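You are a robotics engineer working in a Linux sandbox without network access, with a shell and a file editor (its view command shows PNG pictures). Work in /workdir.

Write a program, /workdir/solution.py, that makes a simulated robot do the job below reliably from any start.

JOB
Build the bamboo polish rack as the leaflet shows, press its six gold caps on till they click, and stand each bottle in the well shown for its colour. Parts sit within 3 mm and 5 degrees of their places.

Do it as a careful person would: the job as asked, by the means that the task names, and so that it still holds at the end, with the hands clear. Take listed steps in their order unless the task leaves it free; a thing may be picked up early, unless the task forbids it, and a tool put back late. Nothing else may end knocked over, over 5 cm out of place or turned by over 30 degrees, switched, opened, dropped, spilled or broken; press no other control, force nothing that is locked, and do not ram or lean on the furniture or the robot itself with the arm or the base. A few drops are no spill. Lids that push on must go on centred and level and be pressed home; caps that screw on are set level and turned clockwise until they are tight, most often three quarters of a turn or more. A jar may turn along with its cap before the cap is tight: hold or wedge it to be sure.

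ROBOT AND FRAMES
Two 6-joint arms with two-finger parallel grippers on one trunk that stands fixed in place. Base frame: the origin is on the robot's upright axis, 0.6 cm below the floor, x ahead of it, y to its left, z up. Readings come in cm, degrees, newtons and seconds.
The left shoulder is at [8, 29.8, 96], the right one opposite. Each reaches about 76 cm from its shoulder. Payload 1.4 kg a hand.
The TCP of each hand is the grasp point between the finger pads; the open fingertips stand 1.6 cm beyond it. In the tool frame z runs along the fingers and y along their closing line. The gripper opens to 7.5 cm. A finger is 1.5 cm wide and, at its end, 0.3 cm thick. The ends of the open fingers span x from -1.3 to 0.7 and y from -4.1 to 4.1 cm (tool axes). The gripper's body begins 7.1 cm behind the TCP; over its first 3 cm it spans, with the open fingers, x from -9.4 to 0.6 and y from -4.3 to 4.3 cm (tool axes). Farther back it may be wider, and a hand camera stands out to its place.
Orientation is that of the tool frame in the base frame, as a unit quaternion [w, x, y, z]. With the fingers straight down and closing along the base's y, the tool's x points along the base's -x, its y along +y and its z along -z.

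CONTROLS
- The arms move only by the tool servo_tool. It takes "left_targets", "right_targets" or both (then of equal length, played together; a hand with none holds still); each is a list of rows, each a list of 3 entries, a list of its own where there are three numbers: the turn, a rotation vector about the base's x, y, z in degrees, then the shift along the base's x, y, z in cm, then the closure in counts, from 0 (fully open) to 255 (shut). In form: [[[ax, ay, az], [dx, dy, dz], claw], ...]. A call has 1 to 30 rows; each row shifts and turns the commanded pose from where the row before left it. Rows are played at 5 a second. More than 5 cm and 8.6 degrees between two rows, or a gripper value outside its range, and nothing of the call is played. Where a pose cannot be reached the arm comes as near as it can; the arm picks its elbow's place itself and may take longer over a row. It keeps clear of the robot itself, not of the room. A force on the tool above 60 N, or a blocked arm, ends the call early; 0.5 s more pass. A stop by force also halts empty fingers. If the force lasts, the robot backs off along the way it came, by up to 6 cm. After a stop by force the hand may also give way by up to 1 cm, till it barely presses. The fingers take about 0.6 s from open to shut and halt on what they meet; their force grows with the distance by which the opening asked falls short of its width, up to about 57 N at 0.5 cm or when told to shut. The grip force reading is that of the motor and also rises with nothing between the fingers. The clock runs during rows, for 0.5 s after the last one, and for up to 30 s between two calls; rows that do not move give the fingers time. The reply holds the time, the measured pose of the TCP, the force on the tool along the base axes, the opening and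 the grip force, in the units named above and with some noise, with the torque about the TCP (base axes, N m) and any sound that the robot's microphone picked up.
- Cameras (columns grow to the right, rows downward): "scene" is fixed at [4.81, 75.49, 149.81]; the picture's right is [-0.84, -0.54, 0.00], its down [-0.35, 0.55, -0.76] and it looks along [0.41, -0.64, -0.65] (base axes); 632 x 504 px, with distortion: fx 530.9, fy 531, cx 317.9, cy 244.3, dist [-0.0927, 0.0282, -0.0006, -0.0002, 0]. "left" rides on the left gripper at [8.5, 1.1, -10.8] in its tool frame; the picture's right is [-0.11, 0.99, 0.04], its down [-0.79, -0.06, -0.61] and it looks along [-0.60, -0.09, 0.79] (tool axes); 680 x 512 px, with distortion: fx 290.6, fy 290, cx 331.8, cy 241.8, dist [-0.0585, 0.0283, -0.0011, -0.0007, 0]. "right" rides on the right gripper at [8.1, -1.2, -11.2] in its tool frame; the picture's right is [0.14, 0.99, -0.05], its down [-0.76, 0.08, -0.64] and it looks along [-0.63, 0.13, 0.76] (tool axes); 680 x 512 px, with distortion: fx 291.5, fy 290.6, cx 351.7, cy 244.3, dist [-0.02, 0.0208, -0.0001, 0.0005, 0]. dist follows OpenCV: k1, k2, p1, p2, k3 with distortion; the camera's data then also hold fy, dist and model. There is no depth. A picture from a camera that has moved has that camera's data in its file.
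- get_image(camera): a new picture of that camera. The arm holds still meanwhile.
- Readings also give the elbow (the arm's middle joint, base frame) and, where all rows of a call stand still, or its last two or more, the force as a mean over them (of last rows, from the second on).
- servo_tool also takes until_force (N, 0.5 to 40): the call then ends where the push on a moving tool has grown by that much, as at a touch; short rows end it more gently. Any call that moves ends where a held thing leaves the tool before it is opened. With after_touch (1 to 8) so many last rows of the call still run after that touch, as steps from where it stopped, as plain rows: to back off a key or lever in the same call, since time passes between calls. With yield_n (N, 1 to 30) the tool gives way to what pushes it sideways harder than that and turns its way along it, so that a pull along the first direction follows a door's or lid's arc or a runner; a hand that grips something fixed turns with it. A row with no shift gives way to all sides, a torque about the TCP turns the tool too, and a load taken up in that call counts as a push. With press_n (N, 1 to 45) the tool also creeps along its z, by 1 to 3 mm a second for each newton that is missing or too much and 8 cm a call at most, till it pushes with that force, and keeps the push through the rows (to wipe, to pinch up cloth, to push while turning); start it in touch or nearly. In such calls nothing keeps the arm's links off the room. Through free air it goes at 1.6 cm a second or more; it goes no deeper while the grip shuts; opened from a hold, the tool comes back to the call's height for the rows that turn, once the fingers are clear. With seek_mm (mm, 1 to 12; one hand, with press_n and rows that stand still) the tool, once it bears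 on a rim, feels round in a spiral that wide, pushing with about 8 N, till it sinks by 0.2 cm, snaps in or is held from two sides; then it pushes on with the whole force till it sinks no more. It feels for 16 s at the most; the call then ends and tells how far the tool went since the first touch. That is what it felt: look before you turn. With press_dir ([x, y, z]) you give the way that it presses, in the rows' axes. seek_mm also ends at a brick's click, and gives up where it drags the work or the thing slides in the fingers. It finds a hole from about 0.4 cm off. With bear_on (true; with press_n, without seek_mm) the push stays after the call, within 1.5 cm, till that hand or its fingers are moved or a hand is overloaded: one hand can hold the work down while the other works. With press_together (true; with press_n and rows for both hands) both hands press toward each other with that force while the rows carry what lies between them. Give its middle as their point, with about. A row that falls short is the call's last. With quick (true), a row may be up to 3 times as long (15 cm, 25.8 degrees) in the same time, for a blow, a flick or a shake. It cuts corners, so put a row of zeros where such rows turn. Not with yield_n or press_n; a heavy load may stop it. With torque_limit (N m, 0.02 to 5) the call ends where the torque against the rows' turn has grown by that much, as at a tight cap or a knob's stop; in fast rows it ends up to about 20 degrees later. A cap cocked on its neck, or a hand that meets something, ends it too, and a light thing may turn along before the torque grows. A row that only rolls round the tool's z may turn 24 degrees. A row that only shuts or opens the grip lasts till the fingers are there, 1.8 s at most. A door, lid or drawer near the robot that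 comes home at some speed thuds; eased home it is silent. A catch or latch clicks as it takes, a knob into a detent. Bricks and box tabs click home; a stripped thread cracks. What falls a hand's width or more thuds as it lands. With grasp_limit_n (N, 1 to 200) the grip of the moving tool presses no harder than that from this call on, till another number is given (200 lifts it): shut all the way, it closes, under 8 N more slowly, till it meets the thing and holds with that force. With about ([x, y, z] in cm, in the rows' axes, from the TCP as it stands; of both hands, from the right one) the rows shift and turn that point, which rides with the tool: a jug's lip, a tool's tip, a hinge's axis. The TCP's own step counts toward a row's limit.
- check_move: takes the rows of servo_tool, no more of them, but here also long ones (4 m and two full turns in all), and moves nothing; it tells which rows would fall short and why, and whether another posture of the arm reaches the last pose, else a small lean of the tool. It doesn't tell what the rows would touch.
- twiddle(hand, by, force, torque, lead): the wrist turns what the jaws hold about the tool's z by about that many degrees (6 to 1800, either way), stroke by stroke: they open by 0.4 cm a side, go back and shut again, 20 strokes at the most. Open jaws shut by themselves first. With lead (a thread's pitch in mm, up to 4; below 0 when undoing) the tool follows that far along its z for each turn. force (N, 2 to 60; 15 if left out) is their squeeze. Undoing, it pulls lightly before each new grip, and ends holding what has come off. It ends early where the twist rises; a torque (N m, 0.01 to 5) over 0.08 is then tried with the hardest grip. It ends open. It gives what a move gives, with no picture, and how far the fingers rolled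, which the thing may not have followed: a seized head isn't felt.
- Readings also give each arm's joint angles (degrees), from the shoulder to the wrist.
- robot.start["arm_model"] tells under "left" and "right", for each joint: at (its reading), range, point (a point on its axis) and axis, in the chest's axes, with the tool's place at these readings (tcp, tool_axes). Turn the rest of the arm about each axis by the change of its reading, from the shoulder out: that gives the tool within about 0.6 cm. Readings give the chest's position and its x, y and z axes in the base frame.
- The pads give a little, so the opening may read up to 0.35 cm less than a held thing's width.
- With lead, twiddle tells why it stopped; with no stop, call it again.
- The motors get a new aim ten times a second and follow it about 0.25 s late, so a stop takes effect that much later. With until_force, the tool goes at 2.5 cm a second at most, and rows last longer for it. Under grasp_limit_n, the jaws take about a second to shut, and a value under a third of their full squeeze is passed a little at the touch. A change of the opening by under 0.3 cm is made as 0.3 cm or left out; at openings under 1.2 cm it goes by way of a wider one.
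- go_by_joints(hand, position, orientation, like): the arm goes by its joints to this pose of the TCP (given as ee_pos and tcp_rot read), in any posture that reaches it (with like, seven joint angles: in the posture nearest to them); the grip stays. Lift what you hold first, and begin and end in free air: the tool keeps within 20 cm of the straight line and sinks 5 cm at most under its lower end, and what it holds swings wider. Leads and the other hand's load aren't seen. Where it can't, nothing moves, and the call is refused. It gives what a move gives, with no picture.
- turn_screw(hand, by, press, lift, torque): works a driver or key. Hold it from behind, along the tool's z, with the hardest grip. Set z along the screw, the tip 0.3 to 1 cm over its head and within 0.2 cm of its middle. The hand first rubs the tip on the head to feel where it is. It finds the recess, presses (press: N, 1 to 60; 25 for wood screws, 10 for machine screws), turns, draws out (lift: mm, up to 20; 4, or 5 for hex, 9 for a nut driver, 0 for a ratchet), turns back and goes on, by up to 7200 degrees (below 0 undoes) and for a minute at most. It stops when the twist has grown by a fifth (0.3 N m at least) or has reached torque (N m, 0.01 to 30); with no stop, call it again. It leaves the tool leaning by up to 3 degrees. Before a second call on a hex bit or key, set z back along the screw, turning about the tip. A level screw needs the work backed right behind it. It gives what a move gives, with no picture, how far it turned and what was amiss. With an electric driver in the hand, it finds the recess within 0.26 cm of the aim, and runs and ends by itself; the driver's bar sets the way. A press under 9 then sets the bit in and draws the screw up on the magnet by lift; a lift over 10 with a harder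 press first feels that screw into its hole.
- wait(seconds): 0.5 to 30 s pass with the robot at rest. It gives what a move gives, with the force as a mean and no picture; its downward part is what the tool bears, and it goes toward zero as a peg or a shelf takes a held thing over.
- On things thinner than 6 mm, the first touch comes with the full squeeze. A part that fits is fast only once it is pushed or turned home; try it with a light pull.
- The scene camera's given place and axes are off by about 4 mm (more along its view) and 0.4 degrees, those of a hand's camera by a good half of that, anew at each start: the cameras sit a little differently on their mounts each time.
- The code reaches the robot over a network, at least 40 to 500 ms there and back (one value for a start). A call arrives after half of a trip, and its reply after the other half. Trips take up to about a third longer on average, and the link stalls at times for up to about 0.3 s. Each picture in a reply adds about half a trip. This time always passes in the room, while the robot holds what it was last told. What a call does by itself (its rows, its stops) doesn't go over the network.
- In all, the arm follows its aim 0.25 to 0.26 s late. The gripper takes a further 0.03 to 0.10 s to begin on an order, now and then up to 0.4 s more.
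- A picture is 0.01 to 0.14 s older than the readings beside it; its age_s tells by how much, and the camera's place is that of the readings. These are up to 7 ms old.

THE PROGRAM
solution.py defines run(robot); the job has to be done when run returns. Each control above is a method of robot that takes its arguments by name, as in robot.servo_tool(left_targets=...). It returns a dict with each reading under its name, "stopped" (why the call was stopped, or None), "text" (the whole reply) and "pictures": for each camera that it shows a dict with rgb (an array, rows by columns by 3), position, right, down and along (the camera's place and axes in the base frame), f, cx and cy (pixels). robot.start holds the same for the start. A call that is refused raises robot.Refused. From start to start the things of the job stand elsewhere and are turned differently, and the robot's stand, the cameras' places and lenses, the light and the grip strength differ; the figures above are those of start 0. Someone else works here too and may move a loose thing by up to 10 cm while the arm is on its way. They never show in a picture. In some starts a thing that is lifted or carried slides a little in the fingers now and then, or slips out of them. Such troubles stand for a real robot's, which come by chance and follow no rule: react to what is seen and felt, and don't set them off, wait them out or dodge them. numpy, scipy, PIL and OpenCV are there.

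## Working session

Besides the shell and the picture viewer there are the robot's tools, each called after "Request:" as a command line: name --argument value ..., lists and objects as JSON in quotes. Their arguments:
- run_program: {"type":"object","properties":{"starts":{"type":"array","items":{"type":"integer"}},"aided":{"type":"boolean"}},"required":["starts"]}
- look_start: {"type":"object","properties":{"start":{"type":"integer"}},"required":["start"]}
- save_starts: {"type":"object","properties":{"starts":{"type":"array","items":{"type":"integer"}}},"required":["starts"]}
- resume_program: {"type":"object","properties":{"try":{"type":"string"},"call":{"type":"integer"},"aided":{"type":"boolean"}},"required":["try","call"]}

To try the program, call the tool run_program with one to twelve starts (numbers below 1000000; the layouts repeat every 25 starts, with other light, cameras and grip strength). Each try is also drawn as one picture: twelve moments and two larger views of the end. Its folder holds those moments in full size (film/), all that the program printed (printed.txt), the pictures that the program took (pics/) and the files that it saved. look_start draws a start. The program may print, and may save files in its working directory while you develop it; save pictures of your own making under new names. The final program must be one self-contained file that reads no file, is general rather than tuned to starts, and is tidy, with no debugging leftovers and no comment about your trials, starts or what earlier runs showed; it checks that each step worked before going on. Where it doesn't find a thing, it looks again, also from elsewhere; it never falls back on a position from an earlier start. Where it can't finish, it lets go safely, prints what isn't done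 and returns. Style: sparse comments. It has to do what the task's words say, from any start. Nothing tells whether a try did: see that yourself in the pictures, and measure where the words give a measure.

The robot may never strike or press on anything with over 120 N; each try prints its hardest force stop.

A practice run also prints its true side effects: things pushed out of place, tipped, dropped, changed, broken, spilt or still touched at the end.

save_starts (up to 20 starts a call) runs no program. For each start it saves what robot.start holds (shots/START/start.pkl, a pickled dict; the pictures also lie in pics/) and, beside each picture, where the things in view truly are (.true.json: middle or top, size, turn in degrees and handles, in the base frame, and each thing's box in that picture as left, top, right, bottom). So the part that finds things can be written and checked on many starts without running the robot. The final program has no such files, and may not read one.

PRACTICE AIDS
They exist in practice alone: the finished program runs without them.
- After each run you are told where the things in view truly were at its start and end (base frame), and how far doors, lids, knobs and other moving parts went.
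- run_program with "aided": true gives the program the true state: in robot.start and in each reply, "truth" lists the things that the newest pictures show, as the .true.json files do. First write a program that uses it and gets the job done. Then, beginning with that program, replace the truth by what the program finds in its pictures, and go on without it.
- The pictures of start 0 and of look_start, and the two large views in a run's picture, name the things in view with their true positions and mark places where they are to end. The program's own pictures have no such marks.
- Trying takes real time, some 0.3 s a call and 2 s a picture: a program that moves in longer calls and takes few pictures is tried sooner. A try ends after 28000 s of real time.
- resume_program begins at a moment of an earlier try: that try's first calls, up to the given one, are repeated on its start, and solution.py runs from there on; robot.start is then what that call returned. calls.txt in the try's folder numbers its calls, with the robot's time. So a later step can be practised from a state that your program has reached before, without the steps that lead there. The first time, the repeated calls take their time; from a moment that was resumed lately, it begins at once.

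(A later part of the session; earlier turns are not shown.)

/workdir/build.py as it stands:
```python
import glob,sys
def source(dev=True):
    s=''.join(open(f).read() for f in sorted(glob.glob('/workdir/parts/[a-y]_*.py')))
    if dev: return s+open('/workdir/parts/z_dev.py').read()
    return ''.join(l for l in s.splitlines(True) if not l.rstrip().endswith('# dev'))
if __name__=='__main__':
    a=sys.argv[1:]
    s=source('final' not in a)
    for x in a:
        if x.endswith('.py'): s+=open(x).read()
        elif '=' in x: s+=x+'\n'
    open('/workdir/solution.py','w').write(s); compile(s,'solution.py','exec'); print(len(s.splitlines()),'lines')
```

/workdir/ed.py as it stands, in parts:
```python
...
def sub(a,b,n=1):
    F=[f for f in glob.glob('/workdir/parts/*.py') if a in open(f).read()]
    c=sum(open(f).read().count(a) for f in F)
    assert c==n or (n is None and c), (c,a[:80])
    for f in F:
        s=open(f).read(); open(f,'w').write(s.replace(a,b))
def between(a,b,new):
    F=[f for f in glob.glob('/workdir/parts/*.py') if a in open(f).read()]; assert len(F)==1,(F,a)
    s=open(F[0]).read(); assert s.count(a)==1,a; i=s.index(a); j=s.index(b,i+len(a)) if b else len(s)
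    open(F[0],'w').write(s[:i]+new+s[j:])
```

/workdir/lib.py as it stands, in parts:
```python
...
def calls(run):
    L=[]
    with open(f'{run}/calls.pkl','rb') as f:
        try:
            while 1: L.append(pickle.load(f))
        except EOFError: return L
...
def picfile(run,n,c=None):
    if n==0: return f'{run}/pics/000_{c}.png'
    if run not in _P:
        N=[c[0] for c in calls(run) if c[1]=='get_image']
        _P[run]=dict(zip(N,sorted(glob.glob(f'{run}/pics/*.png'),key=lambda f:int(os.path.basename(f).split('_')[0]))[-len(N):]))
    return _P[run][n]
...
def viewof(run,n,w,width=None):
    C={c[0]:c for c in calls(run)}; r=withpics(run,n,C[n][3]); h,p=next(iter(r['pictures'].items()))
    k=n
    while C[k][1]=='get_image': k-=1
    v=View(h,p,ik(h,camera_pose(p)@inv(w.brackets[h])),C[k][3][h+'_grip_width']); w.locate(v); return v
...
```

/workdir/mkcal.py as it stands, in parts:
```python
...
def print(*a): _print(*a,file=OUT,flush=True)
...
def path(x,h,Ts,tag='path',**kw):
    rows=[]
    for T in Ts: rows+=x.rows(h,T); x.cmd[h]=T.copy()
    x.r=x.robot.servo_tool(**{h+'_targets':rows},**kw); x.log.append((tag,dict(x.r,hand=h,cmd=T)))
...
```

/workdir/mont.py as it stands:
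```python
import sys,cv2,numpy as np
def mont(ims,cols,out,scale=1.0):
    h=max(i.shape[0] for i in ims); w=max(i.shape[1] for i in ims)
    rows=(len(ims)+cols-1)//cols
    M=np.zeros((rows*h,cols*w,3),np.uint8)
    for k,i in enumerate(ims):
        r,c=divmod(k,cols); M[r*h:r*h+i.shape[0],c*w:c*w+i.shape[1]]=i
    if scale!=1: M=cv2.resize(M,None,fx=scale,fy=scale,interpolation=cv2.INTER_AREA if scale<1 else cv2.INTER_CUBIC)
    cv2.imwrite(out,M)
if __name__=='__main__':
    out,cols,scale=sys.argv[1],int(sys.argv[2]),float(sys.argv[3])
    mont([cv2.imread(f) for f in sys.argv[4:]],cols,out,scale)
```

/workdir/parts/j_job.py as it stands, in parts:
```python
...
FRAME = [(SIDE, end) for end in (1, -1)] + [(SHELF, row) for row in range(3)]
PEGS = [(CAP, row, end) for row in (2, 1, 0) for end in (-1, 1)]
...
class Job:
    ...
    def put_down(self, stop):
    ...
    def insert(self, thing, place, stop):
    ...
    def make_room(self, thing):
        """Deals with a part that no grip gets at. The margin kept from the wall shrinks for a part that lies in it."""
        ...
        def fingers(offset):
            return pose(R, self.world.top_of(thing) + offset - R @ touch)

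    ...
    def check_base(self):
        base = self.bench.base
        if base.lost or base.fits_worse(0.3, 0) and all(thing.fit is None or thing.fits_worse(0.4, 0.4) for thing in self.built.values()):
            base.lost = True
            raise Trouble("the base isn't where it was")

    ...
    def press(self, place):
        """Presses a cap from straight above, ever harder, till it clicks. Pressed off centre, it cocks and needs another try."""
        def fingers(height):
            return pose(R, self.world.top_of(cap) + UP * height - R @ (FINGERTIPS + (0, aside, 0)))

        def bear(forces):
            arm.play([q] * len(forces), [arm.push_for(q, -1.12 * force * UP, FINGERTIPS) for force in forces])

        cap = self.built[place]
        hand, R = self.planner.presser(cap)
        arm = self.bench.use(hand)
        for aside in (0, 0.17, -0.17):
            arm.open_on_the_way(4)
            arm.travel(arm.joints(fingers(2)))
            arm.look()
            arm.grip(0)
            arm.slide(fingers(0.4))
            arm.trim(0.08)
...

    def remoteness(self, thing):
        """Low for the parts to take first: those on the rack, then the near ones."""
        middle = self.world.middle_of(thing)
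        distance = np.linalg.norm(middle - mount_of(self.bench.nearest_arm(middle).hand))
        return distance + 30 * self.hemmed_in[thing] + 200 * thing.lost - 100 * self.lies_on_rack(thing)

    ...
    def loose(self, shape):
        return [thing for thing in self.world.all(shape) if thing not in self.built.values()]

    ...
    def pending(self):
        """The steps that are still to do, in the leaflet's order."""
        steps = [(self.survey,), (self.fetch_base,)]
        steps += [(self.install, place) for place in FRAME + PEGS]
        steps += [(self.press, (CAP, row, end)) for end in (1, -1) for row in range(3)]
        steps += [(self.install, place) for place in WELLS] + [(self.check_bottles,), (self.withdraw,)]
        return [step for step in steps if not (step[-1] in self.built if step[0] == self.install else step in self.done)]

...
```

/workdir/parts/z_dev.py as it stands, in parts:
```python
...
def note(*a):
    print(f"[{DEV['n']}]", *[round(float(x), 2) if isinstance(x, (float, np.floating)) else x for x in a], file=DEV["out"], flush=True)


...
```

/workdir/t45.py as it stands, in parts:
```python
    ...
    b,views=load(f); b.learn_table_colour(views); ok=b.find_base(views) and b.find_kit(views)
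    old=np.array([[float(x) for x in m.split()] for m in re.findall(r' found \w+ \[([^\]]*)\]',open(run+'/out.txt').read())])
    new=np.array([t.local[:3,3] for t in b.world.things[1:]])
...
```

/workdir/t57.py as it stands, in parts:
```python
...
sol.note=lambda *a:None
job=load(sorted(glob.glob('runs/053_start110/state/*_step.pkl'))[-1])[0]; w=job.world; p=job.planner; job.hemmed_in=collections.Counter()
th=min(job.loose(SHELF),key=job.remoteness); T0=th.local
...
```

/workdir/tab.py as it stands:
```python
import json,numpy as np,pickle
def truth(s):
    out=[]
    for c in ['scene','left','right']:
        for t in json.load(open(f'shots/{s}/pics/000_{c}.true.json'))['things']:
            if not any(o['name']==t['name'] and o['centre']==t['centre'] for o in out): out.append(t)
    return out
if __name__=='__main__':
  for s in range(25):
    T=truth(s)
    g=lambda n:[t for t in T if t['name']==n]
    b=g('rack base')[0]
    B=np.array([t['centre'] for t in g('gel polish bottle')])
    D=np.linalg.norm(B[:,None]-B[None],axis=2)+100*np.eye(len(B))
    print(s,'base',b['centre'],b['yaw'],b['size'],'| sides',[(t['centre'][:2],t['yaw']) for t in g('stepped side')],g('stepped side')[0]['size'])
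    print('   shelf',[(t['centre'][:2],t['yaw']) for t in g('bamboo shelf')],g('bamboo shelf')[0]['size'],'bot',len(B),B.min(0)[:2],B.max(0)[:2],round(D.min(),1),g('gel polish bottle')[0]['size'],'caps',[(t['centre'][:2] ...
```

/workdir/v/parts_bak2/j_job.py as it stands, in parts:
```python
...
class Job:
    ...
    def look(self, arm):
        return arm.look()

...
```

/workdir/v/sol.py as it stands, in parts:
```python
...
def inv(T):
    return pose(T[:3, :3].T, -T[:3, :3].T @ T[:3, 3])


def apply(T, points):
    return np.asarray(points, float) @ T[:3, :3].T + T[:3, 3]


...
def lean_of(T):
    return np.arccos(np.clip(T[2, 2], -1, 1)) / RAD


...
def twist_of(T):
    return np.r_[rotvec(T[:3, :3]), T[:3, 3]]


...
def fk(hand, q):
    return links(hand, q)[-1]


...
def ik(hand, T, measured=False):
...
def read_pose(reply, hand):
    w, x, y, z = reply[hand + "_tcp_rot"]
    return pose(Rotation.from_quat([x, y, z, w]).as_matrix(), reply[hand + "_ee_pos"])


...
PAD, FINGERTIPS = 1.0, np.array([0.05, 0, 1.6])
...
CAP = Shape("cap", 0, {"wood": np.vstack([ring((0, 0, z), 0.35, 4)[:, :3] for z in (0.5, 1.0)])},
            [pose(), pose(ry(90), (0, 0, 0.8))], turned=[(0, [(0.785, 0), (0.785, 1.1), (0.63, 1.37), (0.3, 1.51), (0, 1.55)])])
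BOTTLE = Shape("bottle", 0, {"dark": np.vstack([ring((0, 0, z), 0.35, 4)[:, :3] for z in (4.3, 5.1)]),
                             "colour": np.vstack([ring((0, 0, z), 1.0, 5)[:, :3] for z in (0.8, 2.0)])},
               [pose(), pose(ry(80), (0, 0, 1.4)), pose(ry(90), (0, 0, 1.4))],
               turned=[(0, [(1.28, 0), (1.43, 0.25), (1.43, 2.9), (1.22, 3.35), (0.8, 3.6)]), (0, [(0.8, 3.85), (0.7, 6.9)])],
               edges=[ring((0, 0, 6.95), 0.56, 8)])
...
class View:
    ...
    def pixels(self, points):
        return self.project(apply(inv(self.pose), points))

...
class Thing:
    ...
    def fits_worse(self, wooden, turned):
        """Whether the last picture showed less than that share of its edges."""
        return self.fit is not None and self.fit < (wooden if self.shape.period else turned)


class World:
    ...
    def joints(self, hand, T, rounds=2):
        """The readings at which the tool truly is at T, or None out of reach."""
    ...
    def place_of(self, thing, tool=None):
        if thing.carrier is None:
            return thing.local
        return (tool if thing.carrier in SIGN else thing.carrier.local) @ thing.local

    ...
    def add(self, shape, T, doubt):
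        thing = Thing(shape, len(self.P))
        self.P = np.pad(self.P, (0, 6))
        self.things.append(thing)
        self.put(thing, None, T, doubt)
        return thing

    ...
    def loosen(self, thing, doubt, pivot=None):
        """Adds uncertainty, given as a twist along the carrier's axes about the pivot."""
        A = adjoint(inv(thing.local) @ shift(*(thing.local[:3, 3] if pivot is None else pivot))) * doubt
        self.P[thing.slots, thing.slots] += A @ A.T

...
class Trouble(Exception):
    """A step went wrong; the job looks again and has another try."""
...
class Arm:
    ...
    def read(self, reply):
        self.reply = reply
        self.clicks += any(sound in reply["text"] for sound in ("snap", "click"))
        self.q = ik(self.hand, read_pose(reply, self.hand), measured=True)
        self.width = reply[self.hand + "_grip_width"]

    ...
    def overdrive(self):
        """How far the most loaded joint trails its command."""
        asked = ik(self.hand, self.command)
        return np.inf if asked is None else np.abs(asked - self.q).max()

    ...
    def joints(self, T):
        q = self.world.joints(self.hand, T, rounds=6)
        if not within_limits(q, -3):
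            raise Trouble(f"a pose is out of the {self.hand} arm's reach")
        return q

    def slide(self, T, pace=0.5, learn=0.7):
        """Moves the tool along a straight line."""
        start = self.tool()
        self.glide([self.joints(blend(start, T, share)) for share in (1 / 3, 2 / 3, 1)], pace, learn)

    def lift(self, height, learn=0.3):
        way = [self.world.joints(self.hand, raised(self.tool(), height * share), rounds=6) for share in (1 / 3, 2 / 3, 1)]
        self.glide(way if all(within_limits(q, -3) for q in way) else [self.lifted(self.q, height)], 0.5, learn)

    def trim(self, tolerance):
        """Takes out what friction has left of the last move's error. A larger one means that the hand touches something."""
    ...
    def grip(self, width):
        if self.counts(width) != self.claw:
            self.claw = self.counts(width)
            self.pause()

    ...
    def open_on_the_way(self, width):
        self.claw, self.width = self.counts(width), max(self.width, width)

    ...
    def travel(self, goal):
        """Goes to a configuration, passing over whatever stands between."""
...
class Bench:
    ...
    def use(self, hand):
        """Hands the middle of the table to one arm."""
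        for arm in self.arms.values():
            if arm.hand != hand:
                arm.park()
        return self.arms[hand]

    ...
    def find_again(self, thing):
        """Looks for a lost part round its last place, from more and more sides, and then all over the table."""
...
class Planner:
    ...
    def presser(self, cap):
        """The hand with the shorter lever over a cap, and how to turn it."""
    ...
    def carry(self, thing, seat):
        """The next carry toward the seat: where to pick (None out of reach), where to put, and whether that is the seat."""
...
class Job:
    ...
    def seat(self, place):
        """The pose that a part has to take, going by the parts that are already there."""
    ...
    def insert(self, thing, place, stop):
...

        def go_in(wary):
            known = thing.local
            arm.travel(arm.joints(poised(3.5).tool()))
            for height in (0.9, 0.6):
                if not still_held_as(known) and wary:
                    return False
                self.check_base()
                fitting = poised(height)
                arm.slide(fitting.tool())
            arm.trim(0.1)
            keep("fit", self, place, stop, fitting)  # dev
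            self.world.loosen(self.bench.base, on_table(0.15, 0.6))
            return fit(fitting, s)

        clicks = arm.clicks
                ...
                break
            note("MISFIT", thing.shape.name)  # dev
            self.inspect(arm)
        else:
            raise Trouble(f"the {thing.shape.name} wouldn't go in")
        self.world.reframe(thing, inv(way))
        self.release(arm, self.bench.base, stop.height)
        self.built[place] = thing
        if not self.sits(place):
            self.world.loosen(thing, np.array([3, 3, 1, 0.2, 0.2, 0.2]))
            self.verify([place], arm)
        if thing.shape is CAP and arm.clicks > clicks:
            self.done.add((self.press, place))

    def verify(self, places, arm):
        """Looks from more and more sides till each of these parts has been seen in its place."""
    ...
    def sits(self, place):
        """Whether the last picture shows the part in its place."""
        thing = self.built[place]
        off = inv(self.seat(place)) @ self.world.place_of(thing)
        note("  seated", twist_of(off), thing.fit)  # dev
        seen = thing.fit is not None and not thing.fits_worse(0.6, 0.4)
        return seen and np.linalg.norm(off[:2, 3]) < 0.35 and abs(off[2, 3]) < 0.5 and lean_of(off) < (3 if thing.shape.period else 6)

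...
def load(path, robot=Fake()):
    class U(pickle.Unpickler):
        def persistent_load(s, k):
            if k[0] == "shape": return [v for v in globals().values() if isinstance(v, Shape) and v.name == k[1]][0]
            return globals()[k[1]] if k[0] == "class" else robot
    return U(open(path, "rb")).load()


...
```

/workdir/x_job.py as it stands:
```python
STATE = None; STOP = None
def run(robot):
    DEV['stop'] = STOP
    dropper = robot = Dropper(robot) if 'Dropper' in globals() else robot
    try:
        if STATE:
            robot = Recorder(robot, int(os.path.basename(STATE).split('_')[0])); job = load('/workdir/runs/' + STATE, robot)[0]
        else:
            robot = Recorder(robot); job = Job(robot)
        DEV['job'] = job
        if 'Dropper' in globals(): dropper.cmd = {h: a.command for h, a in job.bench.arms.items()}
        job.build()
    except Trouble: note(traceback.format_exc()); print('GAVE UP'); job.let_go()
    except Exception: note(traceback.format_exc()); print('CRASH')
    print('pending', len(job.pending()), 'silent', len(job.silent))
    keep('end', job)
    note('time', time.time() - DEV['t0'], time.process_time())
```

```bash
cd /workdir && ls runs/054_start124/ov | tr '\n' ' ' | cut -c650-1100; cat > t66.py <<'E'
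from lib import *
C=calls('runs/054_start124')
for n,name,kw,r in C:
    if name=='servo_tool' and (398<=n<=447 or 566<=n<=583 or 345<=n<=363):
        h='left' if 'left_targets' in kw else 'right'; T=read_pose(r,h)
        print(n,len(kw[h+'_targets']),apply(T,FINGERTIPS),ik(h,T),r[h+'_force'],r[h+'_grip_width'])
E
python3 t66.py
```

```text
21.jpg 323.jpg 328.jpg 330.jpg 335.jpg 337.jpg 339.jpg 344.jpg 346.jpg 367.jpg 385.jpg 399.jpg 415.jpg 433.jpg 450.jpg 468.jpg 470.jpg 472.jpg 491.jpg 508.jpg 526.jpg 528.jpg 530.jpg 547.jpg 567.jpg 583.jpg 585.jpg 587.jpg 602.jpg 609.jpg 611.jpg 613.jpg 621.jpg 623.jpg 627.jpg 629.jpg 631.jpg 636.jpg 638.jpg 645.jpg 647.jpg 649.jpg 654.jpg 656.jpg 663.jpg 666.jpg 668.jpg 673.jpg 675.jpg 682.jpg 684.jpg 688.jpg 696.jpg 698.jpg 705.jpg 707.jpg 709.
345 14 [ 38.37 -13.64  83.44] [25.51 30.18 95.62 49.82  0.27 11.82] [-1.2, 0.0, 0.6] 4.05
347 1 [ 38.3  -13.66  83.36] [25.53 30.34 95.59 49.94  0.31 11.95] [-1.8, 0.2, 0.3] 0.0
348 4 [ 38.23 -13.5   81.81] [25.75 31.59 97.44 46.7   0.26 12.17] [0.0, -1.1, 1.6] 0.0
349 2 [ 37.99 -13.51  81.63] [25.79 31.94 97.41 47.02  0.03 12.11] [-1.5, -0.8, 1.0] 0.0
350 2 [ 38.09 -13.38  81.79] [25.94 31.87 97.09 47.2   0.12 12.25] [-1.2, -0.9, 1.2] 0.0
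351 2 [ 38.08 -13.44  81.64] [25.9  31.95 97.34 46.87  0.1  11.87] [-0.7, 0.5, 0.1] 0.0
352 3 [ 38.01 -13.48  81.42] [25.84 31.86 98.02 46.13  0.03 11.93] [1.4, 0.3, 1.1] 0.0
353 4 [ 37.99 -13.54  81.13] [25.98 32.2  98.21 45.75  0.47 12.06] [-1.2, 0.1, 15.4] 0.0
354 2 [ 37.97 -13.54  81.03] [26.   32.26 98.36 45.54  0.48 12.07] [0.1, 0.8, 20.8] 0.0
355 2 [ 37.96 -13.52  80.92] [26.11 32.29 98.58 45.22  0.62 12.06] [-0.9, -0.6, 26.6] 0.0
356 2 [ 37.73 -13.69  80.61] [26.02 32.73 98.75 45.33  0.61 12.09] [-1.3, -0.2, 30.1] 0.0
357 2 [ 37.67 -13.81  80.27] [26.05 33.07 99.09 44.88  0.9  12.  ] [-1.0, -0.5, 32.4] 0.0
358 2 [ 37.65 -13.79  80.22] [26.21 33.08 99.19 44.73  1.16 12.04] [-1.8, -0.9, 38.7] 0.0
359 2 [ 37.68 -13.8   80.13] [26.16 33.31 99.06 44.74  1.12 11.99] [0.3, -0.4, 42.0] 0.0
360 2 [ 37.65 -13.79  80.08] [26.3  33.39 99.06 44.74  1.34 12.13] [-0.3, -0.2, 45.0] 0.0
361 2 [ 37.66 -13.84  80.04] [26.22 33.41 99.14 44.65  1.34 12.05] [2.3, 0.0, 48.1] 0.0
362 2 [ 37.66 -13.76  79.93] [26.22 33.52 99.23 44.36  1.12 12.06] [1.6, 0.9, 50.0] 0.0
363 8 [ 37.95 -13.45  81.35] [26.09 31.62 98.54 45.6   0.37 12.05] [2.1, -0.4, -0.5] 0.0
398 12 [35.94  4.36 83.68] [-38.03  44.24  73.    65.37   3.16  -9.58] [-0.9, 0.7, -0.5] 4.01
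400 1 [35.94  4.37 83.68] [-38.02  44.23  73.03  65.36   3.16  -9.57] [-0.9, 0.9, 0.2] 0.0
401 4 [35.75  4.35 82.17] [-38.24  44.9   75.4   62.35   3.06  -9.79] [0.7, -0.1, 1.5] 0.0
402 2 [35.68  4.42 81.87] [-38.21  45.46  75.23  62.47   3.04  -9.86] [-1.7, 1.1, -0.6] 0.0
403 2 [35.92  4.27 81.87] [-38.16  45.96  74.32  62.74   3.1   -9.81] [-1.3, 1.5, -0.7] 0.0
404 2 [35.77  4.35 81.77] [-38.36  45.68  75.03  62.33   2.74  -9.9 ] [1.6, -0.6, -1.1] 0.0
405 3 [35.73  4.42 81.51] [-38.19  45.56  75.85  61.53   2.95 -10.1 ] [2.2, -1.8, 0.0] 0.0
406 4 [35.75  4.45 81.34] [-38.19  45.45  76.41  60.88   2.86 -10.1 ] [4.1, -2.4, 16.4] 0.0
407 2 [35.71  4.41 81.31] [-38.23  45.7   76.08  61.17   2.95 -10.  ] [0.2, 0.2, 20.8] 0.0
408 2 [35.56  4.5  81.15] [-38.26  45.42  76.96  60.56   2.96 -10.03] [0.7, 0.7, 27.5] 0.0
409 2 [35.3   4.54 80.68] [-38.41  45.93  77.33  60.3    2.99 -10.27] [0.1, -0.4, 30.1] 0.0
410 2 [35.39  4.61 80.63] [-38.25  46.31  76.84  60.67   2.98 -10.24] [-0.5, 0.2, 34.4] 0.0
411 2 [35.49  4.71 80.54] [-38.22  46.42  76.83  60.57   2.71  -9.86] [1.6, 0.0, 39.9] 0.0
412 8 [35.61  4.47 81.49] [-38.22  45.26  76.44  61.21   3.05  -9.88] [5.2, -3.3, -1.4] 0.0
413 4 [35.68  4.48 83.68] [-38.11  43.71  73.96  65.09   3.11  -9.88] [0.3, -0.1, -1.8] 0.0
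414 9 [40.77  4.88 86.5 ] [-30.94  49.56  57.16  75.57   2.95 -37.76] [-0.4, 0.9, 0.8] 4.01
416 1 [40.74  4.91 86.39] [-30.98  49.77  57.06  75.68   2.83 -37.68] [-0.8, 0.4, 0.0] 0.0
417 4 [40.79  5.   84.78] [-30.85  49.99  60.3   72.12   2.76 -37.9 ] [0.0, 0.5, 1.1] 0.0
418 2 [40.75  5.01 84.66] [-30.89  50.15  60.32  72.11   2.73 -37.82] [0.1, -0.2, -0.1] 0.0
419 2 [40.74  5.01 84.46] [-30.94  50.47  60.21  72.11   2.61 -37.87] [-2.4, 0.7, -0.6] 0.0
420 3 [40.74  4.99 84.14] [-30.95  50.81  60.36  71.73   2.67 -37.65] [-1.7, 0.6, 0.0] 0.0
421 4 [40.59  5.34 82.93] [-31.09  51.74  61.5   70.62   1.66 -37.57] [-4.6, 3.3, 12.1] 0.0
422 2 [40.66  5.43 82.89] [-30.97  52.01  61.12  70.89   1.62 -37.34] [0.2, -0.4, 18.5] 0.0
423 2 [40.63  5.45 82.83] [-31.01  52.03  61.22  70.83   1.53 -37.38] [0.0, 1.9, 25.3] 0.0
424 2 [40.39  5.67 82.38] [-30.96  52.32  61.87  70.62   1.46 -37.21] [0.5, -0.9, 29.6] 0.0
425 2 [40.33  5.76 82.2 ] [-30.94  52.4   62.18  70.47   1.34 -37.31] [0.5, 0.1, 33.3] 0.0
426 2 [40.31  5.81 82.17] [-30.94  52.74  61.69  70.94   1.28 -37.19] [-0.9, 1.6, 37.1] 0.0
427 2 [40.24  5.8  82.14] [-31.03  52.69  61.85  70.89   1.19 -37.18] [1.0, -1.2, 42.8] 0.0
428 2 [40.19  5.8  82.07] [-31.11  52.7   62.    70.79   1.1  -37.26] [-4.4, 2.7, 45.2] 0.0
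429 2 [40.21  5.85 82.06] [-31.04  52.68  62.06  70.75   1.09 -37.19] [-2.0, 0.4, 47.8] 0.0
430 8 [40.48  5.3  83.35] [-30.85  51.25  61.52  71.02   2.57 -37.3 ] [1.4, -0.9, -1.6] 0.0
431 4 [40.55  5.32 85.26] [-30.88  50.69  58.16  74.93   2.4  -36.99] [-0.5, 0.0, -1.2] 0.0
432 3 [40.9   4.74 86.5 ] [-31.2   50.64  55.21  76.7    2.57 -37.34] [0.4, 0.2, -0.6] 4.01
434 1 [40.8   4.74 86.31] [-31.25  50.54  55.86  76.25   2.63 -37.27] [1.4, -0.4, 0.2] 0.0
435 4 [40.42  4.64 84.17] [-31.54  50.73  60.46  71.79   2.75 -37.67] [3.4, -0.3, 0.6] 0.0
436 2 [40.55  4.66 84.47] [-31.41  50.86  59.53  72.58   2.75 -37.88] [-0.4, 0.5, -0.9] 0.0
437 3 [40.59  4.65 84.28] [-31.42  50.93  59.82  72.13   2.69 -37.89] [-0.9, -0.3, 0.9] 0.0
438 4 [40.53  5.03 83.01] [-31.43  52.13  60.62  71.19   1.75 -37.9 ] [0.6, -0.5, 12.9] 0.0
439 2 [40.5   5.03 82.96] [-31.48  52.16  60.68  71.16   1.66 -37.96] [1.1, -0.2, 18.6] 0.0
440 2 [40.45  5.08 82.87] [-31.46  52.38  60.54  71.34   1.69 -37.82] [-0.6, 0.7, 23.7] 0.0
441 2 [40.23  5.2  82.49] [-31.52  52.68  61.    71.23   1.58 -37.88] [0.2, -0.5, 28.3] 0.0
442 2 [40.19  5.3  82.3 ] [-31.45  52.95  61.    71.27   1.52 -37.82] [0.9, -1.0, 32.6] 0.0
443 2 [40.19  5.35 82.27] [-31.41  53.08  60.85  71.45   1.49 -37.89] [2.1, -0.8, 37.8] 0.0
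444 2 [40.18  5.37 82.23] [-31.46  53.03  61.02  71.3    1.33 -37.83] [-0.4, -0.1, 40.5] 0.0
445 2 [40.15  5.39 82.18] [-31.43  52.87  61.43  70.99   1.42 -37.79] [-2.3, 2.4, 43.4] 0.0
446 2 [40.11  5.33 82.14] [-31.56  52.98  61.32  71.06   1.33 -37.81] [-1.1, 0.8, 47.2] 0.0
447 8 [40.34  4.82 83.35] [-31.33  52.27  59.81  72.18   2.92 -37.65] [-1.9, 0.8, -1.8] 0.0
566 3 [40.63  4.86 86.73] [-31.3   49.38  56.91  76.07   2.44 -37.44] [1.4, -1.2, -0.2] 4.01
568 1 [40.63  4.85 86.7 ] [-31.27  49.32  57.09  75.89   2.54 -37.42] [0.9, -1.7, 0.0] 0.0
569 4 [40.8   4.97 85.24] [-30.95  49.32  60.37  72.23   2.69 -37.45] [0.2, 0.1, 0.9] 0.0
570 2 [40.6   5.04 84.73] [-30.98  50.14  60.22  72.47   2.76 -37.34] [0.5, -0.4, -0.4] 0.0
571 3 [40.5   4.99 84.35] [-31.12  50.32  60.8   71.88   2.73 -37.36] [-5.9, 4.3, 0.0] 0.0
572 4 [40.5   5.45 82.96] [-31.01  51.63  61.68  70.8    1.7  -37.6 ] [-5.9, 3.0, 11.7] 0.0
573 2 [40.44  5.42 82.91] [-31.15  51.9   61.33  71.1    1.57 -37.51] [0.8, 0.3, 17.2] 0.0
574 2 [40.36  5.51 82.78] [-31.16  51.92  61.62  71.01   1.45 -37.52] [0.7, -0.3, 25.1] 0.0
575 2 [40.21  5.61 82.5 ] [-31.17  52.17  61.92  70.96   1.36 -37.54] [-0.3, 0.2, 28.9] 0.0
576 2 [40.17  5.75 82.24] [-31.09  52.45  62.07  70.85   1.29 -37.34] [1.3, -1.0, 32.9] 0.0
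577 2 [40.05  5.69 82.18] [-31.28  52.71  61.78  71.18   1.24 -37.3 ] [-3.5, 2.8, 37.4] 0.0
578 2 [40.05  5.78 82.14] [-31.22  52.68  61.94  71.12   1.14 -37.25] [2.6, -0.8, 42.9] 0.0
579 2 [40.06  5.83 82.1 ] [-31.19  52.73  61.95  71.13   1.04 -37.22] [0.9, -0.5, 44.7] 0.0
580 2 [39.79  5.83 82.65] [-31.35  52.1   61.9   72.     1.16 -36.92] [0.6, -0.5, 1.7] 0.0
581 4 [40.02  5.98 83.39] [-31.28  52.08  60.16  73.8    0.51 -37.22] [-0.3, 0.3, -0.6] 0.0
582 9 [37.33  6.94 95.59] [-35.65  34.94  60.19  81.97   2.13   2.51] [0.5, -0.4, 0.1] 7.48
```

```bash
cd /workdir && cat > t67.py <<'E'
from lib import *
run='runs/054_start124'; ims=[]
S=sorted(glob.glob(run+'/state/*_step.pkl'))
for n in (296,312,328,344,399,415,470,528,585,779):
    f=[s for s in S if int(os.path.basename(s).split('_')[0])<=max(n,296)][-1]; job=load(f)[0]; w=job.world
    C={c[0]:c for c in calls(run)}
    while C[n][1]!='get_image': n-=1
    v=viewof(run,n,w); c=v.pixels(job.seat((CAP,1,-1))[:3,3]).astype(int)
    im=cv2.copyMakeBorder(v.rgb[...,::-1],60,60,60,60,0); c=np.clip(c,0,(680,512)); im=cv2.resize(im[c[1]+10:c[1]+110,c[0]+10:c[0]+110],None,fx=3,fy=3,interpolation=cv2.INTER_CUBIC); cv2.putText(im,str(n),(2,14),0,.5,(255,255,255)); ims.append(im)
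cv2.imwrite('v/m.png',np.vstack([np.hstack(ims[:5]),np.hstack(ims[5:])]))
E
python3 t67.py
```

```text
(no output)
```

View /workdir/v/m.png

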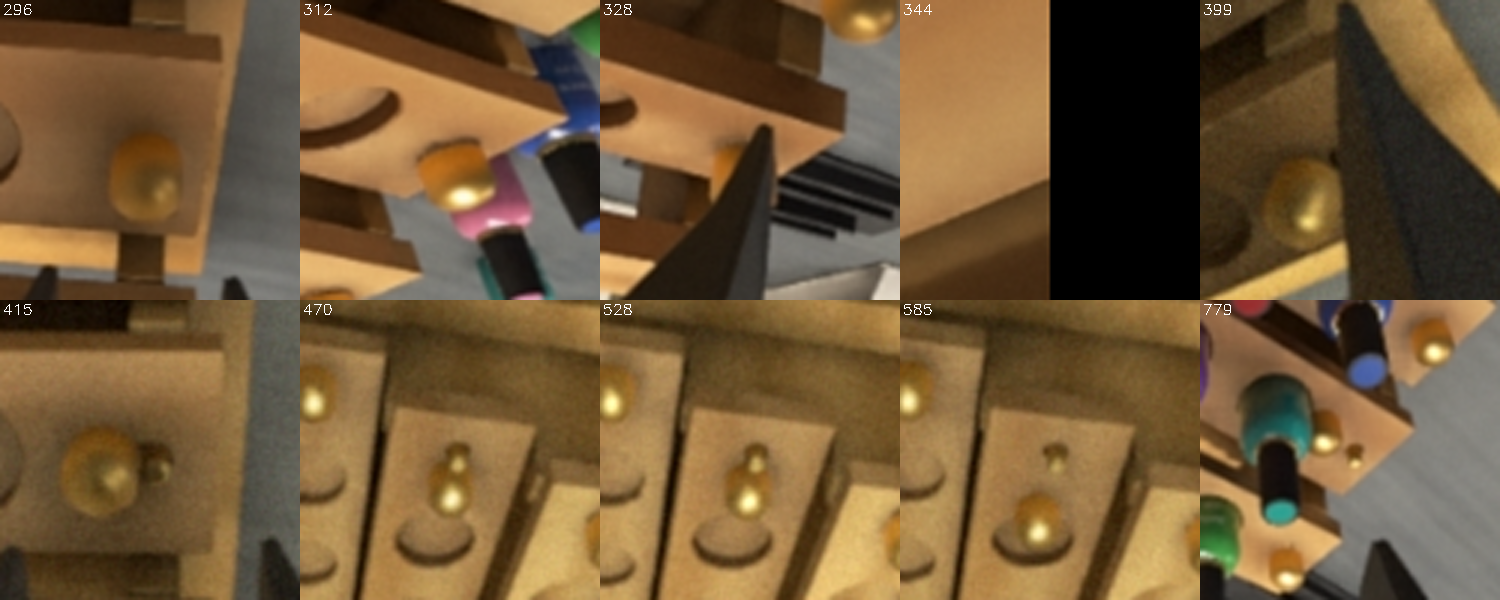

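```bash
cd /workdir; sed -i 's/for n in (296.*/for n in (319,321,323,337,339,346,367,385,399,415):/; s/c\[1\]+10:c\[1\]+110,c\[0\]+10:c\[0\]+110\]/c[1]+10:c[1]+110,c[0]+10:c[0]+110]/' t67.py && python3 t67.py; sed -n 196,236p runs/054_start124/out.txt | cut -c1-150; cat > t68.py <<'E'
from lib import *
import re
out=[]
for run in sorted(glob.glob('runs/05[134]*')):
    C={c[0]:c for c in calls(run)}
    for m in re.finditer(r'\[(\d+)\]   press (\w+) (\S+) (\d+) .* (\w+)',open(run+'/out.txt').read()):
        n,h,f=int(m[1]),m[2],int(m[4]); k=n-(20, 26, 31, 35, 39, 43, 46, 49, 52).index(f)-1
        z=[apply(read_pose(C[j][3],h),FINGERTIPS)[2] for j in (k-2,k-1,k)]
        out.append((z[0]-z[2],z[0]-z[1],f,m[5]=='True'))
out=np.array(out); print(np.sort(out[out[:,3]>0,0])[[0,5,40,80,120,-10,-5,-4,-3,-2,-1]],out[out[:,3]==0,0])
E
python3 t68.py
```

```text
[296] CARRY cap 15 [1, 1] right tilt 24 [0.   0.   1.09] 0.01 0.21 True
[298]   before grip 1.0 0.01
[299]   trim [ 0.01  0.03 -0.13]
[300]   grip 1.43 1.56 54.1
[302]   fit cap15:1.00
[304]   fit cap15:1.00
[304]   slid 0.01
[306]   fit cap15:0.94
[306]   slid 0.01
[307]   trim [0.1  0.18 0.15]
[308]   trim [-0.03  0.03  0.02]
[309]   at [-0.04  0.32  0.17] [-0.12  0.14  0.06] F [-0.5, -0.9, 1.0] asked (0, 0, 0) (0, 0.1, 0.1) (0, 0, -1) [0. 0. 0.]
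[312]   seated [-0.22  0.33  0.11 -0.06  0.16  0.08] 0.92
[312] CARRY cap 17 [0, -1] right tilt 34 [0.   0.   1.13] 0.02 0.82 True
[314]   before grip 1.0 0.01
[315]   trim [ 0.05  0.07 -0.17]
[316]   trim [0.08 0.01 0.06]
[317]   grip 1.43 1.56 53.4
[319]   fit cap17:1.00
[321]   fit cap17:0.78
[321]   slid 0.04
[323]   fit cap17:0.94
[323]   slid 0.05
[324]   trim [0.03 0.03 0.02]
[325]   at [-0.12 -0.01  0.19] [-0.01  0.16  0.06] F [-2.6, -1.9, 2.1] asked (0, 0, 0) (0, 0.1, 0.1) (0, 0, -1) [0. 0. 0.]
[328]   seated [-0.09  0.03  0.11 -0.06  0.16  0.04] 1.0
[328] CARRY cap 16 [0, 1] right tilt 42 [0.   0.   1.15] 0.02 2.09 True
[330]   before grip 1.0 0.03
[331]   trim [ 0.02  0.05 -0.24]
[332]   trim [ 0.01 -0.06 -0.12]
[333]   grip 1.43 1.56 53.9
[335]   fit cap16:0.95
[337]   fit cap16:0.89
[337]   slid 0.01
[339]   fit cap16:0.94
[339]   slid 0.01
[340]   trim [-0.01 -0.08  0.01]
[341]   at [-0.27 -0.15 -0.38] [0.14 0.17 0.12] F [1.5, 3.7, 0.0] asked (0, 0, 0) (0, 0.1, 0.1) (0, 0, -1) [0. 0. 0.]
[344]   seated [-0.39 -0.02 -0.33  0.12  0.11  0.07] 0.85
[348]   trim [-0.15  0.03 -0.07]
[349]   trim [0.07 0.04 0.11]
[0.26 0.34 0.54 0.64 0.72 0.83 0.89 0.9  0.94 0.95 1.01] [1.53 1.46 1.78 1.67 1.76 1.66 1.8  1.63]
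```

View /workdir/v/m.png

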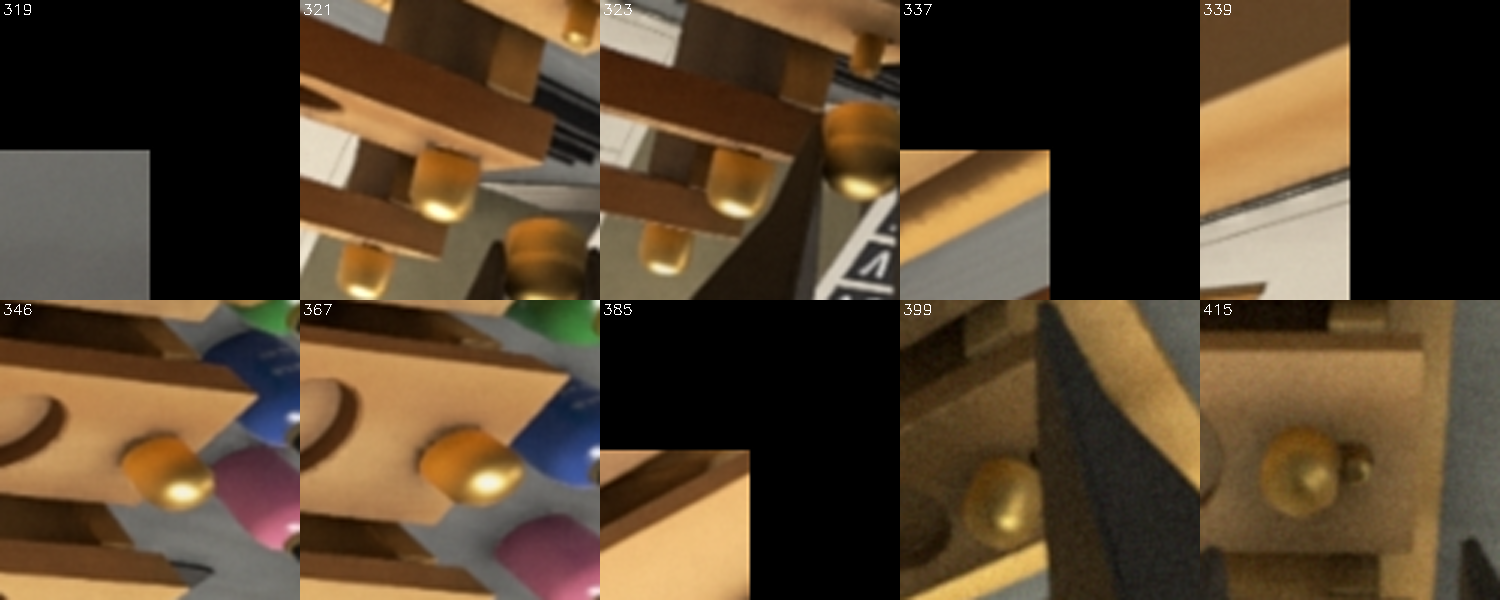

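```bash
cd /workdir && cat > e1.py <<'E'
from ed import *
between('''        cap = self.built[place]
        hand, R = self.planner.presser(cap)''','''    def remoteness(self, thing):''','''        if self.silent[place] == 3:
            return
        cap = self.built[place]
        hand, R = self.planner.presser(cap)
        arm = self.bench.use(hand)
        for aside in (0, 0.17, -0.17):
            arm.open_on_the_way(4)
            arm.travel(arm.joints(fingers(2)))
            arm.look()
            self.check_base()
            arm.grip(0)
            arm.slide(fingers(0.4))
            arm.trim(0.08)
            poised = fk(hand, arm.q)[2, 3]
            arm.slide(fingers(0), learn=0)
            q, clicks, force = arm.aim, arm.clicks, 14
            bear([1, 4, 9, force])
            felt = poised - fk(hand, arm.q)[2, 3] < 1.25
            # The jolt of a stiff cap going home may stop the arm.
            with contextlib.suppress(Trouble):
                for force in (20, 26, 31, 35, 39, 43, 46, 49, 52) if felt else ():
                    bear([force] * 2)
                    if arm.clicks > clicks or arm.overdrive() > 14.6 or np.linalg.norm(arm.reply[hand + "_force"]) > 49:
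                        break
                note("  press", hand, aside, force, arm.reply[hand + "_force"], arm.overdrive(), arm.clicks > clicks)  # dev
                bear(np.linspace(force, 0, 8))
            if arm.clicks > clicks:
                self.done.add((self.press, place))
                del self.silent[place]
                return arm.lift(2, learn=0)
            arm.lift(2, learn=0)
            if not felt or cap.fits_worse(0, 0.3):
                break
        self.silent[place] += 1
        self.built.pop(place).lost = True
        raise Trouble("a cap didn't click")

    def found_on_peg(self, cap, place):
        """Accepts a cap that is on its peg already: it may have caught, and must not be pulled."""
        base, off = self.bench.base, inv(self.seat(place)) @ self.world.place_of(cap)
        note("  on peg?", twist_of(off))  # dev
        if np.linalg.norm(apply(off, CAP.middle) - CAP.middle) < 0.5 and lean_of(off) < 30:
            self.world.put(cap, base, inv(base.local) @ self.seat(place), np.array([1, 1, 0, 0.08, 0.08, 0.1]))
            self.built[place] = cap
        return place in self.built

    def install(self, place):
        shape, *index = place
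        if shape is BOTTLE:
            thing = self.bottles[3 * (2 - index[0]) + index[1]]
        else:
            thing = min(self.loose(shape), key=self.remoteness)
        for _ in range(7):
            if thing.lost:
                self.bench.find_again(thing)
            if shape is CAP and self.found_on_peg(thing, place):
                return
            pick, put, final = self.planner.carry(thing, self.seat(place))
            if not pick:
                self.make_room(thing)
                continue
            note("CARRY", shape.name, self.world.things.index(thing), index, pick.arm.hand, "tilt", round(180 - lean_of(pick.hold.tool)), pick.hold.point, pick.cost, put.cost, final)  # dev
            self.pick(thing, pick)
            del self.silent[place]
            if final:
                return self.insert(thing, place, put)
            self.put_down(put)
        raise Trouble(f"a {shape.name} couldn't be brought to its place")

''')
sub('''        steps += [(self.install, place) for place in FRAME + PEGS]
        steps += [(self.press, (CAP, row, end)) for end in (1, -1) for row in range(3)]
''','''        steps += [(self.install, place) for place in FRAME]
        steps += [(action, place) for place in PEGS for action in (self.install, self.press)]
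''')
E
python3 e1.py; grep -n "def remoteness" parts/j_job.py; cat ed.py; ls runs/054_start124/state | tr '\n' ' '; cat parts/z_dev.py | sed -n 1,80p
```

```text
334:    def remoteness(self, thing):
import glob
def sub(a,b,n=1):
    F=[f for f in glob.glob('/workdir/parts/*.py') if a in open(f).read()]
    c=sum(open(f).read().count(a) for f in F)
    assert c==n or (n is None and c), (c,a[:80])
    for f in F:
        s=open(f).read(); open(f,'w').write(s.replace(a,b))
def between(a,b,new):
    F=[f for f in glob.glob('/workdir/parts/*.py') if a in open(f).read()]; assert len(F)==1,(F,a)
    s=open(F[0]).read(); assert s.count(a)==1,a; i=s.index(a); j=s.index(b,i+len(a)) if b else len(s)
    open(F[0],'w').write(s[:i]+new+s[j:])
000_step.pkl 038_sweep.pkl 067_step.pkl 079_step.pkl 099_step.pkl 136_fit.pkl 141_step.pkl 168_fit.pkl 174_step.pkl 190_fit.pkl 195_step.pkl 209_fit.pkl 214_step.pkl 229_fit.pkl 243_fit.pkl 249_step.pkl 260_fit.pkl 264_step.pkl 276_fit.pkl 280_step.pkl 292_fit.pkl 296_step.pkl 308_fit.pkl 312_step.pkl 324_fit.pkl 328_step.pkl 340_fit.pkl 344_step.pkl 364_step.pkl 383_step.pkl 396_step.pkl 413_step.pkl 470_step.pkl 528_step.pkl 585_step.pkl 600_step.pkl 617_fit.pkl 621_step.pkl 632_fit.pkl 636_step.pkl 650_fit.pkl 654_step.pkl 669_fit.pkl 673_step.pkl 692_fit.pkl 696_step.pkl 710_fit.pkl 715_step.pkl 732_fit.pkl 736_step.pkl 751_fit.pkl 755_step.pkl 772_fit.pkl 776_step.pkl 779_step.pkl 780_end.pkl 

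# ---------------------------------------------------------------- development only
import os, pickle, time, copy, sys, traceback
np.set_printoptions(precision=2, suppress=True, linewidth=200)
DEV = {"out": None, "n": 0, "t0": time.time(), "draw": True}


def note(*a):
    print(f"[{DEV['n']}]", *[round(float(x), 2) if isinstance(x, (float, np.floating)) else x for x in a], file=DEV["out"], flush=True)


class Recorder:
    def __init__(s, robot, n=0):
        s.robot, s.start, s.Refused = robot, robot.start, robot.Refused
        DEV["out"] = open("out.txt", "w"); DEV["n"] = n; s.log = open("calls.pkl", "wb"); s.put("start", {}, robot.start)
    def put(s, name, kw, r):
        pickle.dump((DEV["n"], name, kw, dict(r, pictures={c: {k: v for k, v in p.items() if k != "rgb"} for c, p in r["pictures"].items()})), s.log); s.log.flush()
    def __getattr__(s, name):
        def call(**kw):
            DEV["n"] += 1
            r = getattr(s.robot, name)(**kw); s.put(name, kw, r); DEV["truth"] = r.get("truth")
            if name != "get_image":
                extra = [l for l in r["text"].split("\n") if l.strip() and not l.startswith(("left_", "right_", "chest", "clock", "left joints", "right joints", "stops so far"))]
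                if extra: note("TEXT", extra)
            return r
        return call


class Pick(pickle.Pickler):
    def persistent_id(s, o):
        if isinstance(o, Shape): return ("shape", o.name)
        if isinstance(o, type) and globals().get(o.__name__) is o: return ("class", o.__name__)
        if type(o).__name__ in ("Recorder", "Replay", "Fake"): return ("robot", 0)
    def reducer_override(s, o):
        if isinstance(o, View): return object.__new__, (View,), dict(o.__dict__, cache={})
        return NotImplemented


class Fake: pass


def load(path, robot=Fake()):
    class U(pickle.Unpickler):
        def persistent_load(s, k):
            if k[0] == "shape": return [v for v in globals().values() if isinstance(v, Shape) and v.name == k[1]][0]
            return globals()[k[1]] if k[0] == "class" else robot
    return U(open(path, "rb")).load()


def keep(tag, *state):
    if DEV["out"]:
        os.makedirs("state", exist_ok=True)
        with open(f"state/{DEV['n']:03d}_{tag}.pkl", "wb") as f: Pick(f).dump(state)


def overlay(w, view, z=1, mask=False):
    im = view.rgb[..., ::-1].copy()
    if mask: im[cv2.morphologyEx(view.clear.astype(np.uint8), cv2.MORPH_GRADIENT, np.ones((2, 2))) > 0] = (255, 100, 0)
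    im = cv2.resize(im, None, fx=z, fy=z, interpolation=cv2.INTER_CUBIC); tool = view.pose @ inv(w.bracket(view.hand))
    th = [t for t in w.things if not t.lost and (t.carrier == view.hand or t.carrier not in SIGN)]
    pl = [(t.shape, w.place_of(t, tool)) for t in th]
    for t, (s, T) in zip(th, pl):
        p, uv, n = w.visible_outline(view, s, T, pl)
        if not len(uv): continue
        d, f = view.find_edges(uv, n, np.full(len(uv), 2.), not t.carrier and s is CAP)
        for u, g in zip(uv, f & (abs(d) < 1.2)): cv2.circle(im, tuple((((u + .5) * z - .5) * 16).round().astype(int)), 10, (0, 255, 0) if g else (0, 0, 255), -1, cv2.LINE_AA, 4)
    return im


def saw(w, view):
    bad = [f"{t.shape.name}{w.things.index(t)}:{t.fit:.2f}" for t in w.things if t.fit is not None and (t.fit < 0.4 or t.carrier in SIGN)]
    if bad: note("  fit", *bad)
    if DEV["out"] and DEV["draw"]:
        os.makedirs("ov", exist_ok=True); cv2.imwrite(f"ov/{DEV['n']:03d}.jpg", overlay(w, view), [1, 88])


def true_near(arm, name, p):
    near = sorted([t for t in DEV.get("truth") or [] if name in t["name"]], key=lambda t: np.linalg.norm(np.array(t["centre"][:2]) - p[:2]))[:1]
    return [(t["centre"], t["tilt"]) for t in near]
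```

```bash
cd /workdir && cat > e1.py <<'E'
from ed import *
sub('''            q, clicks, force = arm.aim, arm.clicks, 14
            bear([1, 4, 9, force])
            felt = poised - fk(hand, arm.q)[2, 3] < 1.25
            # The jolt of a stiff cap going home may stop the arm.
            with contextlib.suppress(Trouble):
''','''            q, clicks, force, felt = arm.aim, arm.clicks, 14, False
            # The jolt of a stiff cap going home may stop the arm.
            with contextlib.suppress(Trouble):
                bear([1, 4, 9, force])
                felt = poised - fk(hand, arm.q)[2, 3] < 1.25
''')
sub('''            return fit(fitting, s)
''','''            return fit(fitting, s) or caught()
''')
sub('''        def go_in(wary):
''','''        def caught():
            return thing.shape is CAP and arm.clicks > clicks

        def go_in(wary):
''')
sub('''        if not self.sits(place):
            self.world.loosen(thing, np.array([3, 3, 1, 0.2, 0.2, 0.2]))
            self.verify([place], arm)
        if thing.shape is CAP and arm.clicks > clicks:
            self.done.add((self.press, place))
''','''        if caught():
            self.done.add((self.press, place))
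        elif not self.sits(place):
            self.world.loosen(thing, np.array([3, 3, 1, 0.2, 0.2, 0.2]))
            self.verify([place], arm)
''')
E
python3 e1.py; python3 build.py x_job.py STOP=12 'STATE="054_start124/state/413_step.pkl"'
```

```text
2583 lines
```

Request:
resume_program --try "054_start124" --call 413

```text
start 124: the program ran to its end; ended at 847 s after 90 calls; force stops 0; side effects: the hand isn't clear of white gel; picture: runs/055_start124/film.png
truly, at the start (base frame, cm): rack base middle [49.2, -7.6, 75.9], turned -89.0 degrees; stepped side middle [53.8, 16.8, 80.4], turned -179.0 degrees; stepped side middle [58.9, 16.9, 80.4], turned -179.0 degrees; bamboo shelf middle [30.9, -33.5, 75.6], turned -84.0 degrees; gel polish bottle middle [41.0, 14.3, 78.5], turned -83.0 degrees; gel polish bottle middle [38.1, 38.3, 78.5], turned -63.0 degrees; gel polish bottle middle [31.6, 14.9, 78.5], turned -142.0 degrees; bamboo shelf middle [37.8, -32.6, 75.6], turned -84.0 degrees; gel polish bottle middle [50.6, 32.5, 78.5], turned -106.0 degrees; gel polish bottle middle [38.2, 22.7, 78.5], turned 152.0 degrees; gel polish bottle middle [32.8, 4.9, 78.5], turned 132.0 degrees; bamboo shelf middle [48.4, -32.3, 75.6], turned -88.0 degrees; gel polish bottle middle [37.0, 9.7, 78.5], turned -10.0 degrees; gel polish bottle middle [32.4, 31.3, 78.5], turned -34.0 degrees; gel polish bottle middle [31.3, 19.3, 78.5], turned -125.0 degrees; locking cap middle [49.2, -53.1, 75.8], turned -51.0 degrees
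truly, at the end (base frame, cm): rack base middle [41.6, -4.7, 75.9], turned -83.0 degrees; stepped side middle [42.6, -13.9, 80.6], turned -83.0 degrees; stepped side middle [40.6, 4.3, 80.6], turned -83.0 degrees; bamboo shelf middle [36.8, -5.3, 79.0], turned 96.0 degrees; gel polish bottle middle [41.0, 14.3, 78.5], turned -83.0 degrees; gel polish bottle middle [38.1, 38.3, 78.5], turned -63.0 degrees; gel polish bottle middle [31.6, 14.9, 78.5], turned -142.0 degrees; bamboo shelf middle [41.6, -4.7, 81.6], turned 96.0 degrees; gel polish bottle middle [50.6, 32.5, 78.5], turned -106.0 degrees; gel polish bottle middle [38.2, 22.7, 78.5], turned 152.0 degrees; gel polish bottle middle [45.9, 20.0, 78.5], turned 145.0 degrees; bamboo shelf middle [46.4, -4.3, 84.1], turned 96.0 degrees; gel polish bottle middle [37.0, 9.7, 78.5], turned -10.0 degrees; gel polish bottle middle [32.4, 31.3, 78.5], turned -34.0 degrees; gel polish bottle middle [47.0, -9.1, 87.3], turned -106.0 degrees; locking cap middle [37.8, -14.4, 80.4], turned -131.0 degrees
Trying again: a cap didn't click.
pending 10 silent 0
```

```bash
cd /workdir; grep -v "trim\|resnap" runs/055_start124/out.txt | cut -c1-170 | head -50
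```

```text
[416]   retrack False ['cap'] 0.87 0.87
[416]   fit cap18:0.19
[429] TEXT ['heard: snap']
[429]   press left 0 43 [-1.1, 0.7, 43.8] 14.71 True
[433]   retrack False ['cap'] 0.82 0.82
[433]   fit cap18:0.12
[438]   press left 0 14 [-3.4, 2.0, 11.2] 3.67 False
[440] TROUBLE a cap didn't click
[447] refound tumbled? 1.05 [(array([41.21,  2.7 ,  7.53]), 87, np.float64(1.12))]
[447] refound scores []
[454] refound tumbled? 1.05 [(array([40.93,  3.21,  7.17]), 1, np.float64(1.18))]
[454] refound cap 18 [40.76  4.33  7.99] [40.93  3.21  7.17] 1.33 []
[461] refound posture [0.73 0.  ] 0.66 315 []
[461]   on peg? [ 0.03 -0.   83.52  1.13  0.11  0.14]
[461] CARRY cap 18 [1, -1] left tilt 12 [0.   0.   1.01] 0.34 0.51 True
[463]   before grip 0.88 0.01
[465]   grip 1.39 1.56 53.8
[467]   retrack False ['cap'] 0.87 0.88
[467]   fit cap18:0.80
[469]   fit cap18:0.93
[469]   slid 0.05
[471]   fit cap18:1.00
[471]   slid 0.07
[474]   at [ 0.34 -0.12 -0.01] [-0.06  0.32  0.22] F [-1.5, 0.4, 0.2] asked (0, 0, 0) (0, 0.1, 0.1) (0, 0, -1) [0. 0. 0.]
[477]   seated [ 1.39  0.05 -0.06  0.02  0.1   0.25] 0.62
[486] TEXT ['heard: snap']
[486]   press left 0 26 [-1.0, 1.5, 26.8] 8.33 True
[488] CARRY bottle 14 [2, 2] left tilt 36 [0.   0.   5.05] 0.95 0.41 True
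[490]   before grip 0.84 0.03
[492]   grip 1.5 1.51 54.0
[494]   fit bottle14:0.79
[496]   fit bottle14:0.71
[496]   slid 0.03
[498]   fit bottle14:0.67
[498]   slid 0.07
[500]   at [-0.18 -0.3  -0.15] [-0.   -0.01  0.18] F [3.0, -1.6, 2.6] asked (0, 0, 0) (0, 0, 0) (0, 0, -1) (0, 0, 0)
[503]   seated [-0.25  0.   -0.14 -0.02 -0.03  0.19] 0.94
[503] time 936.15 13.02
```

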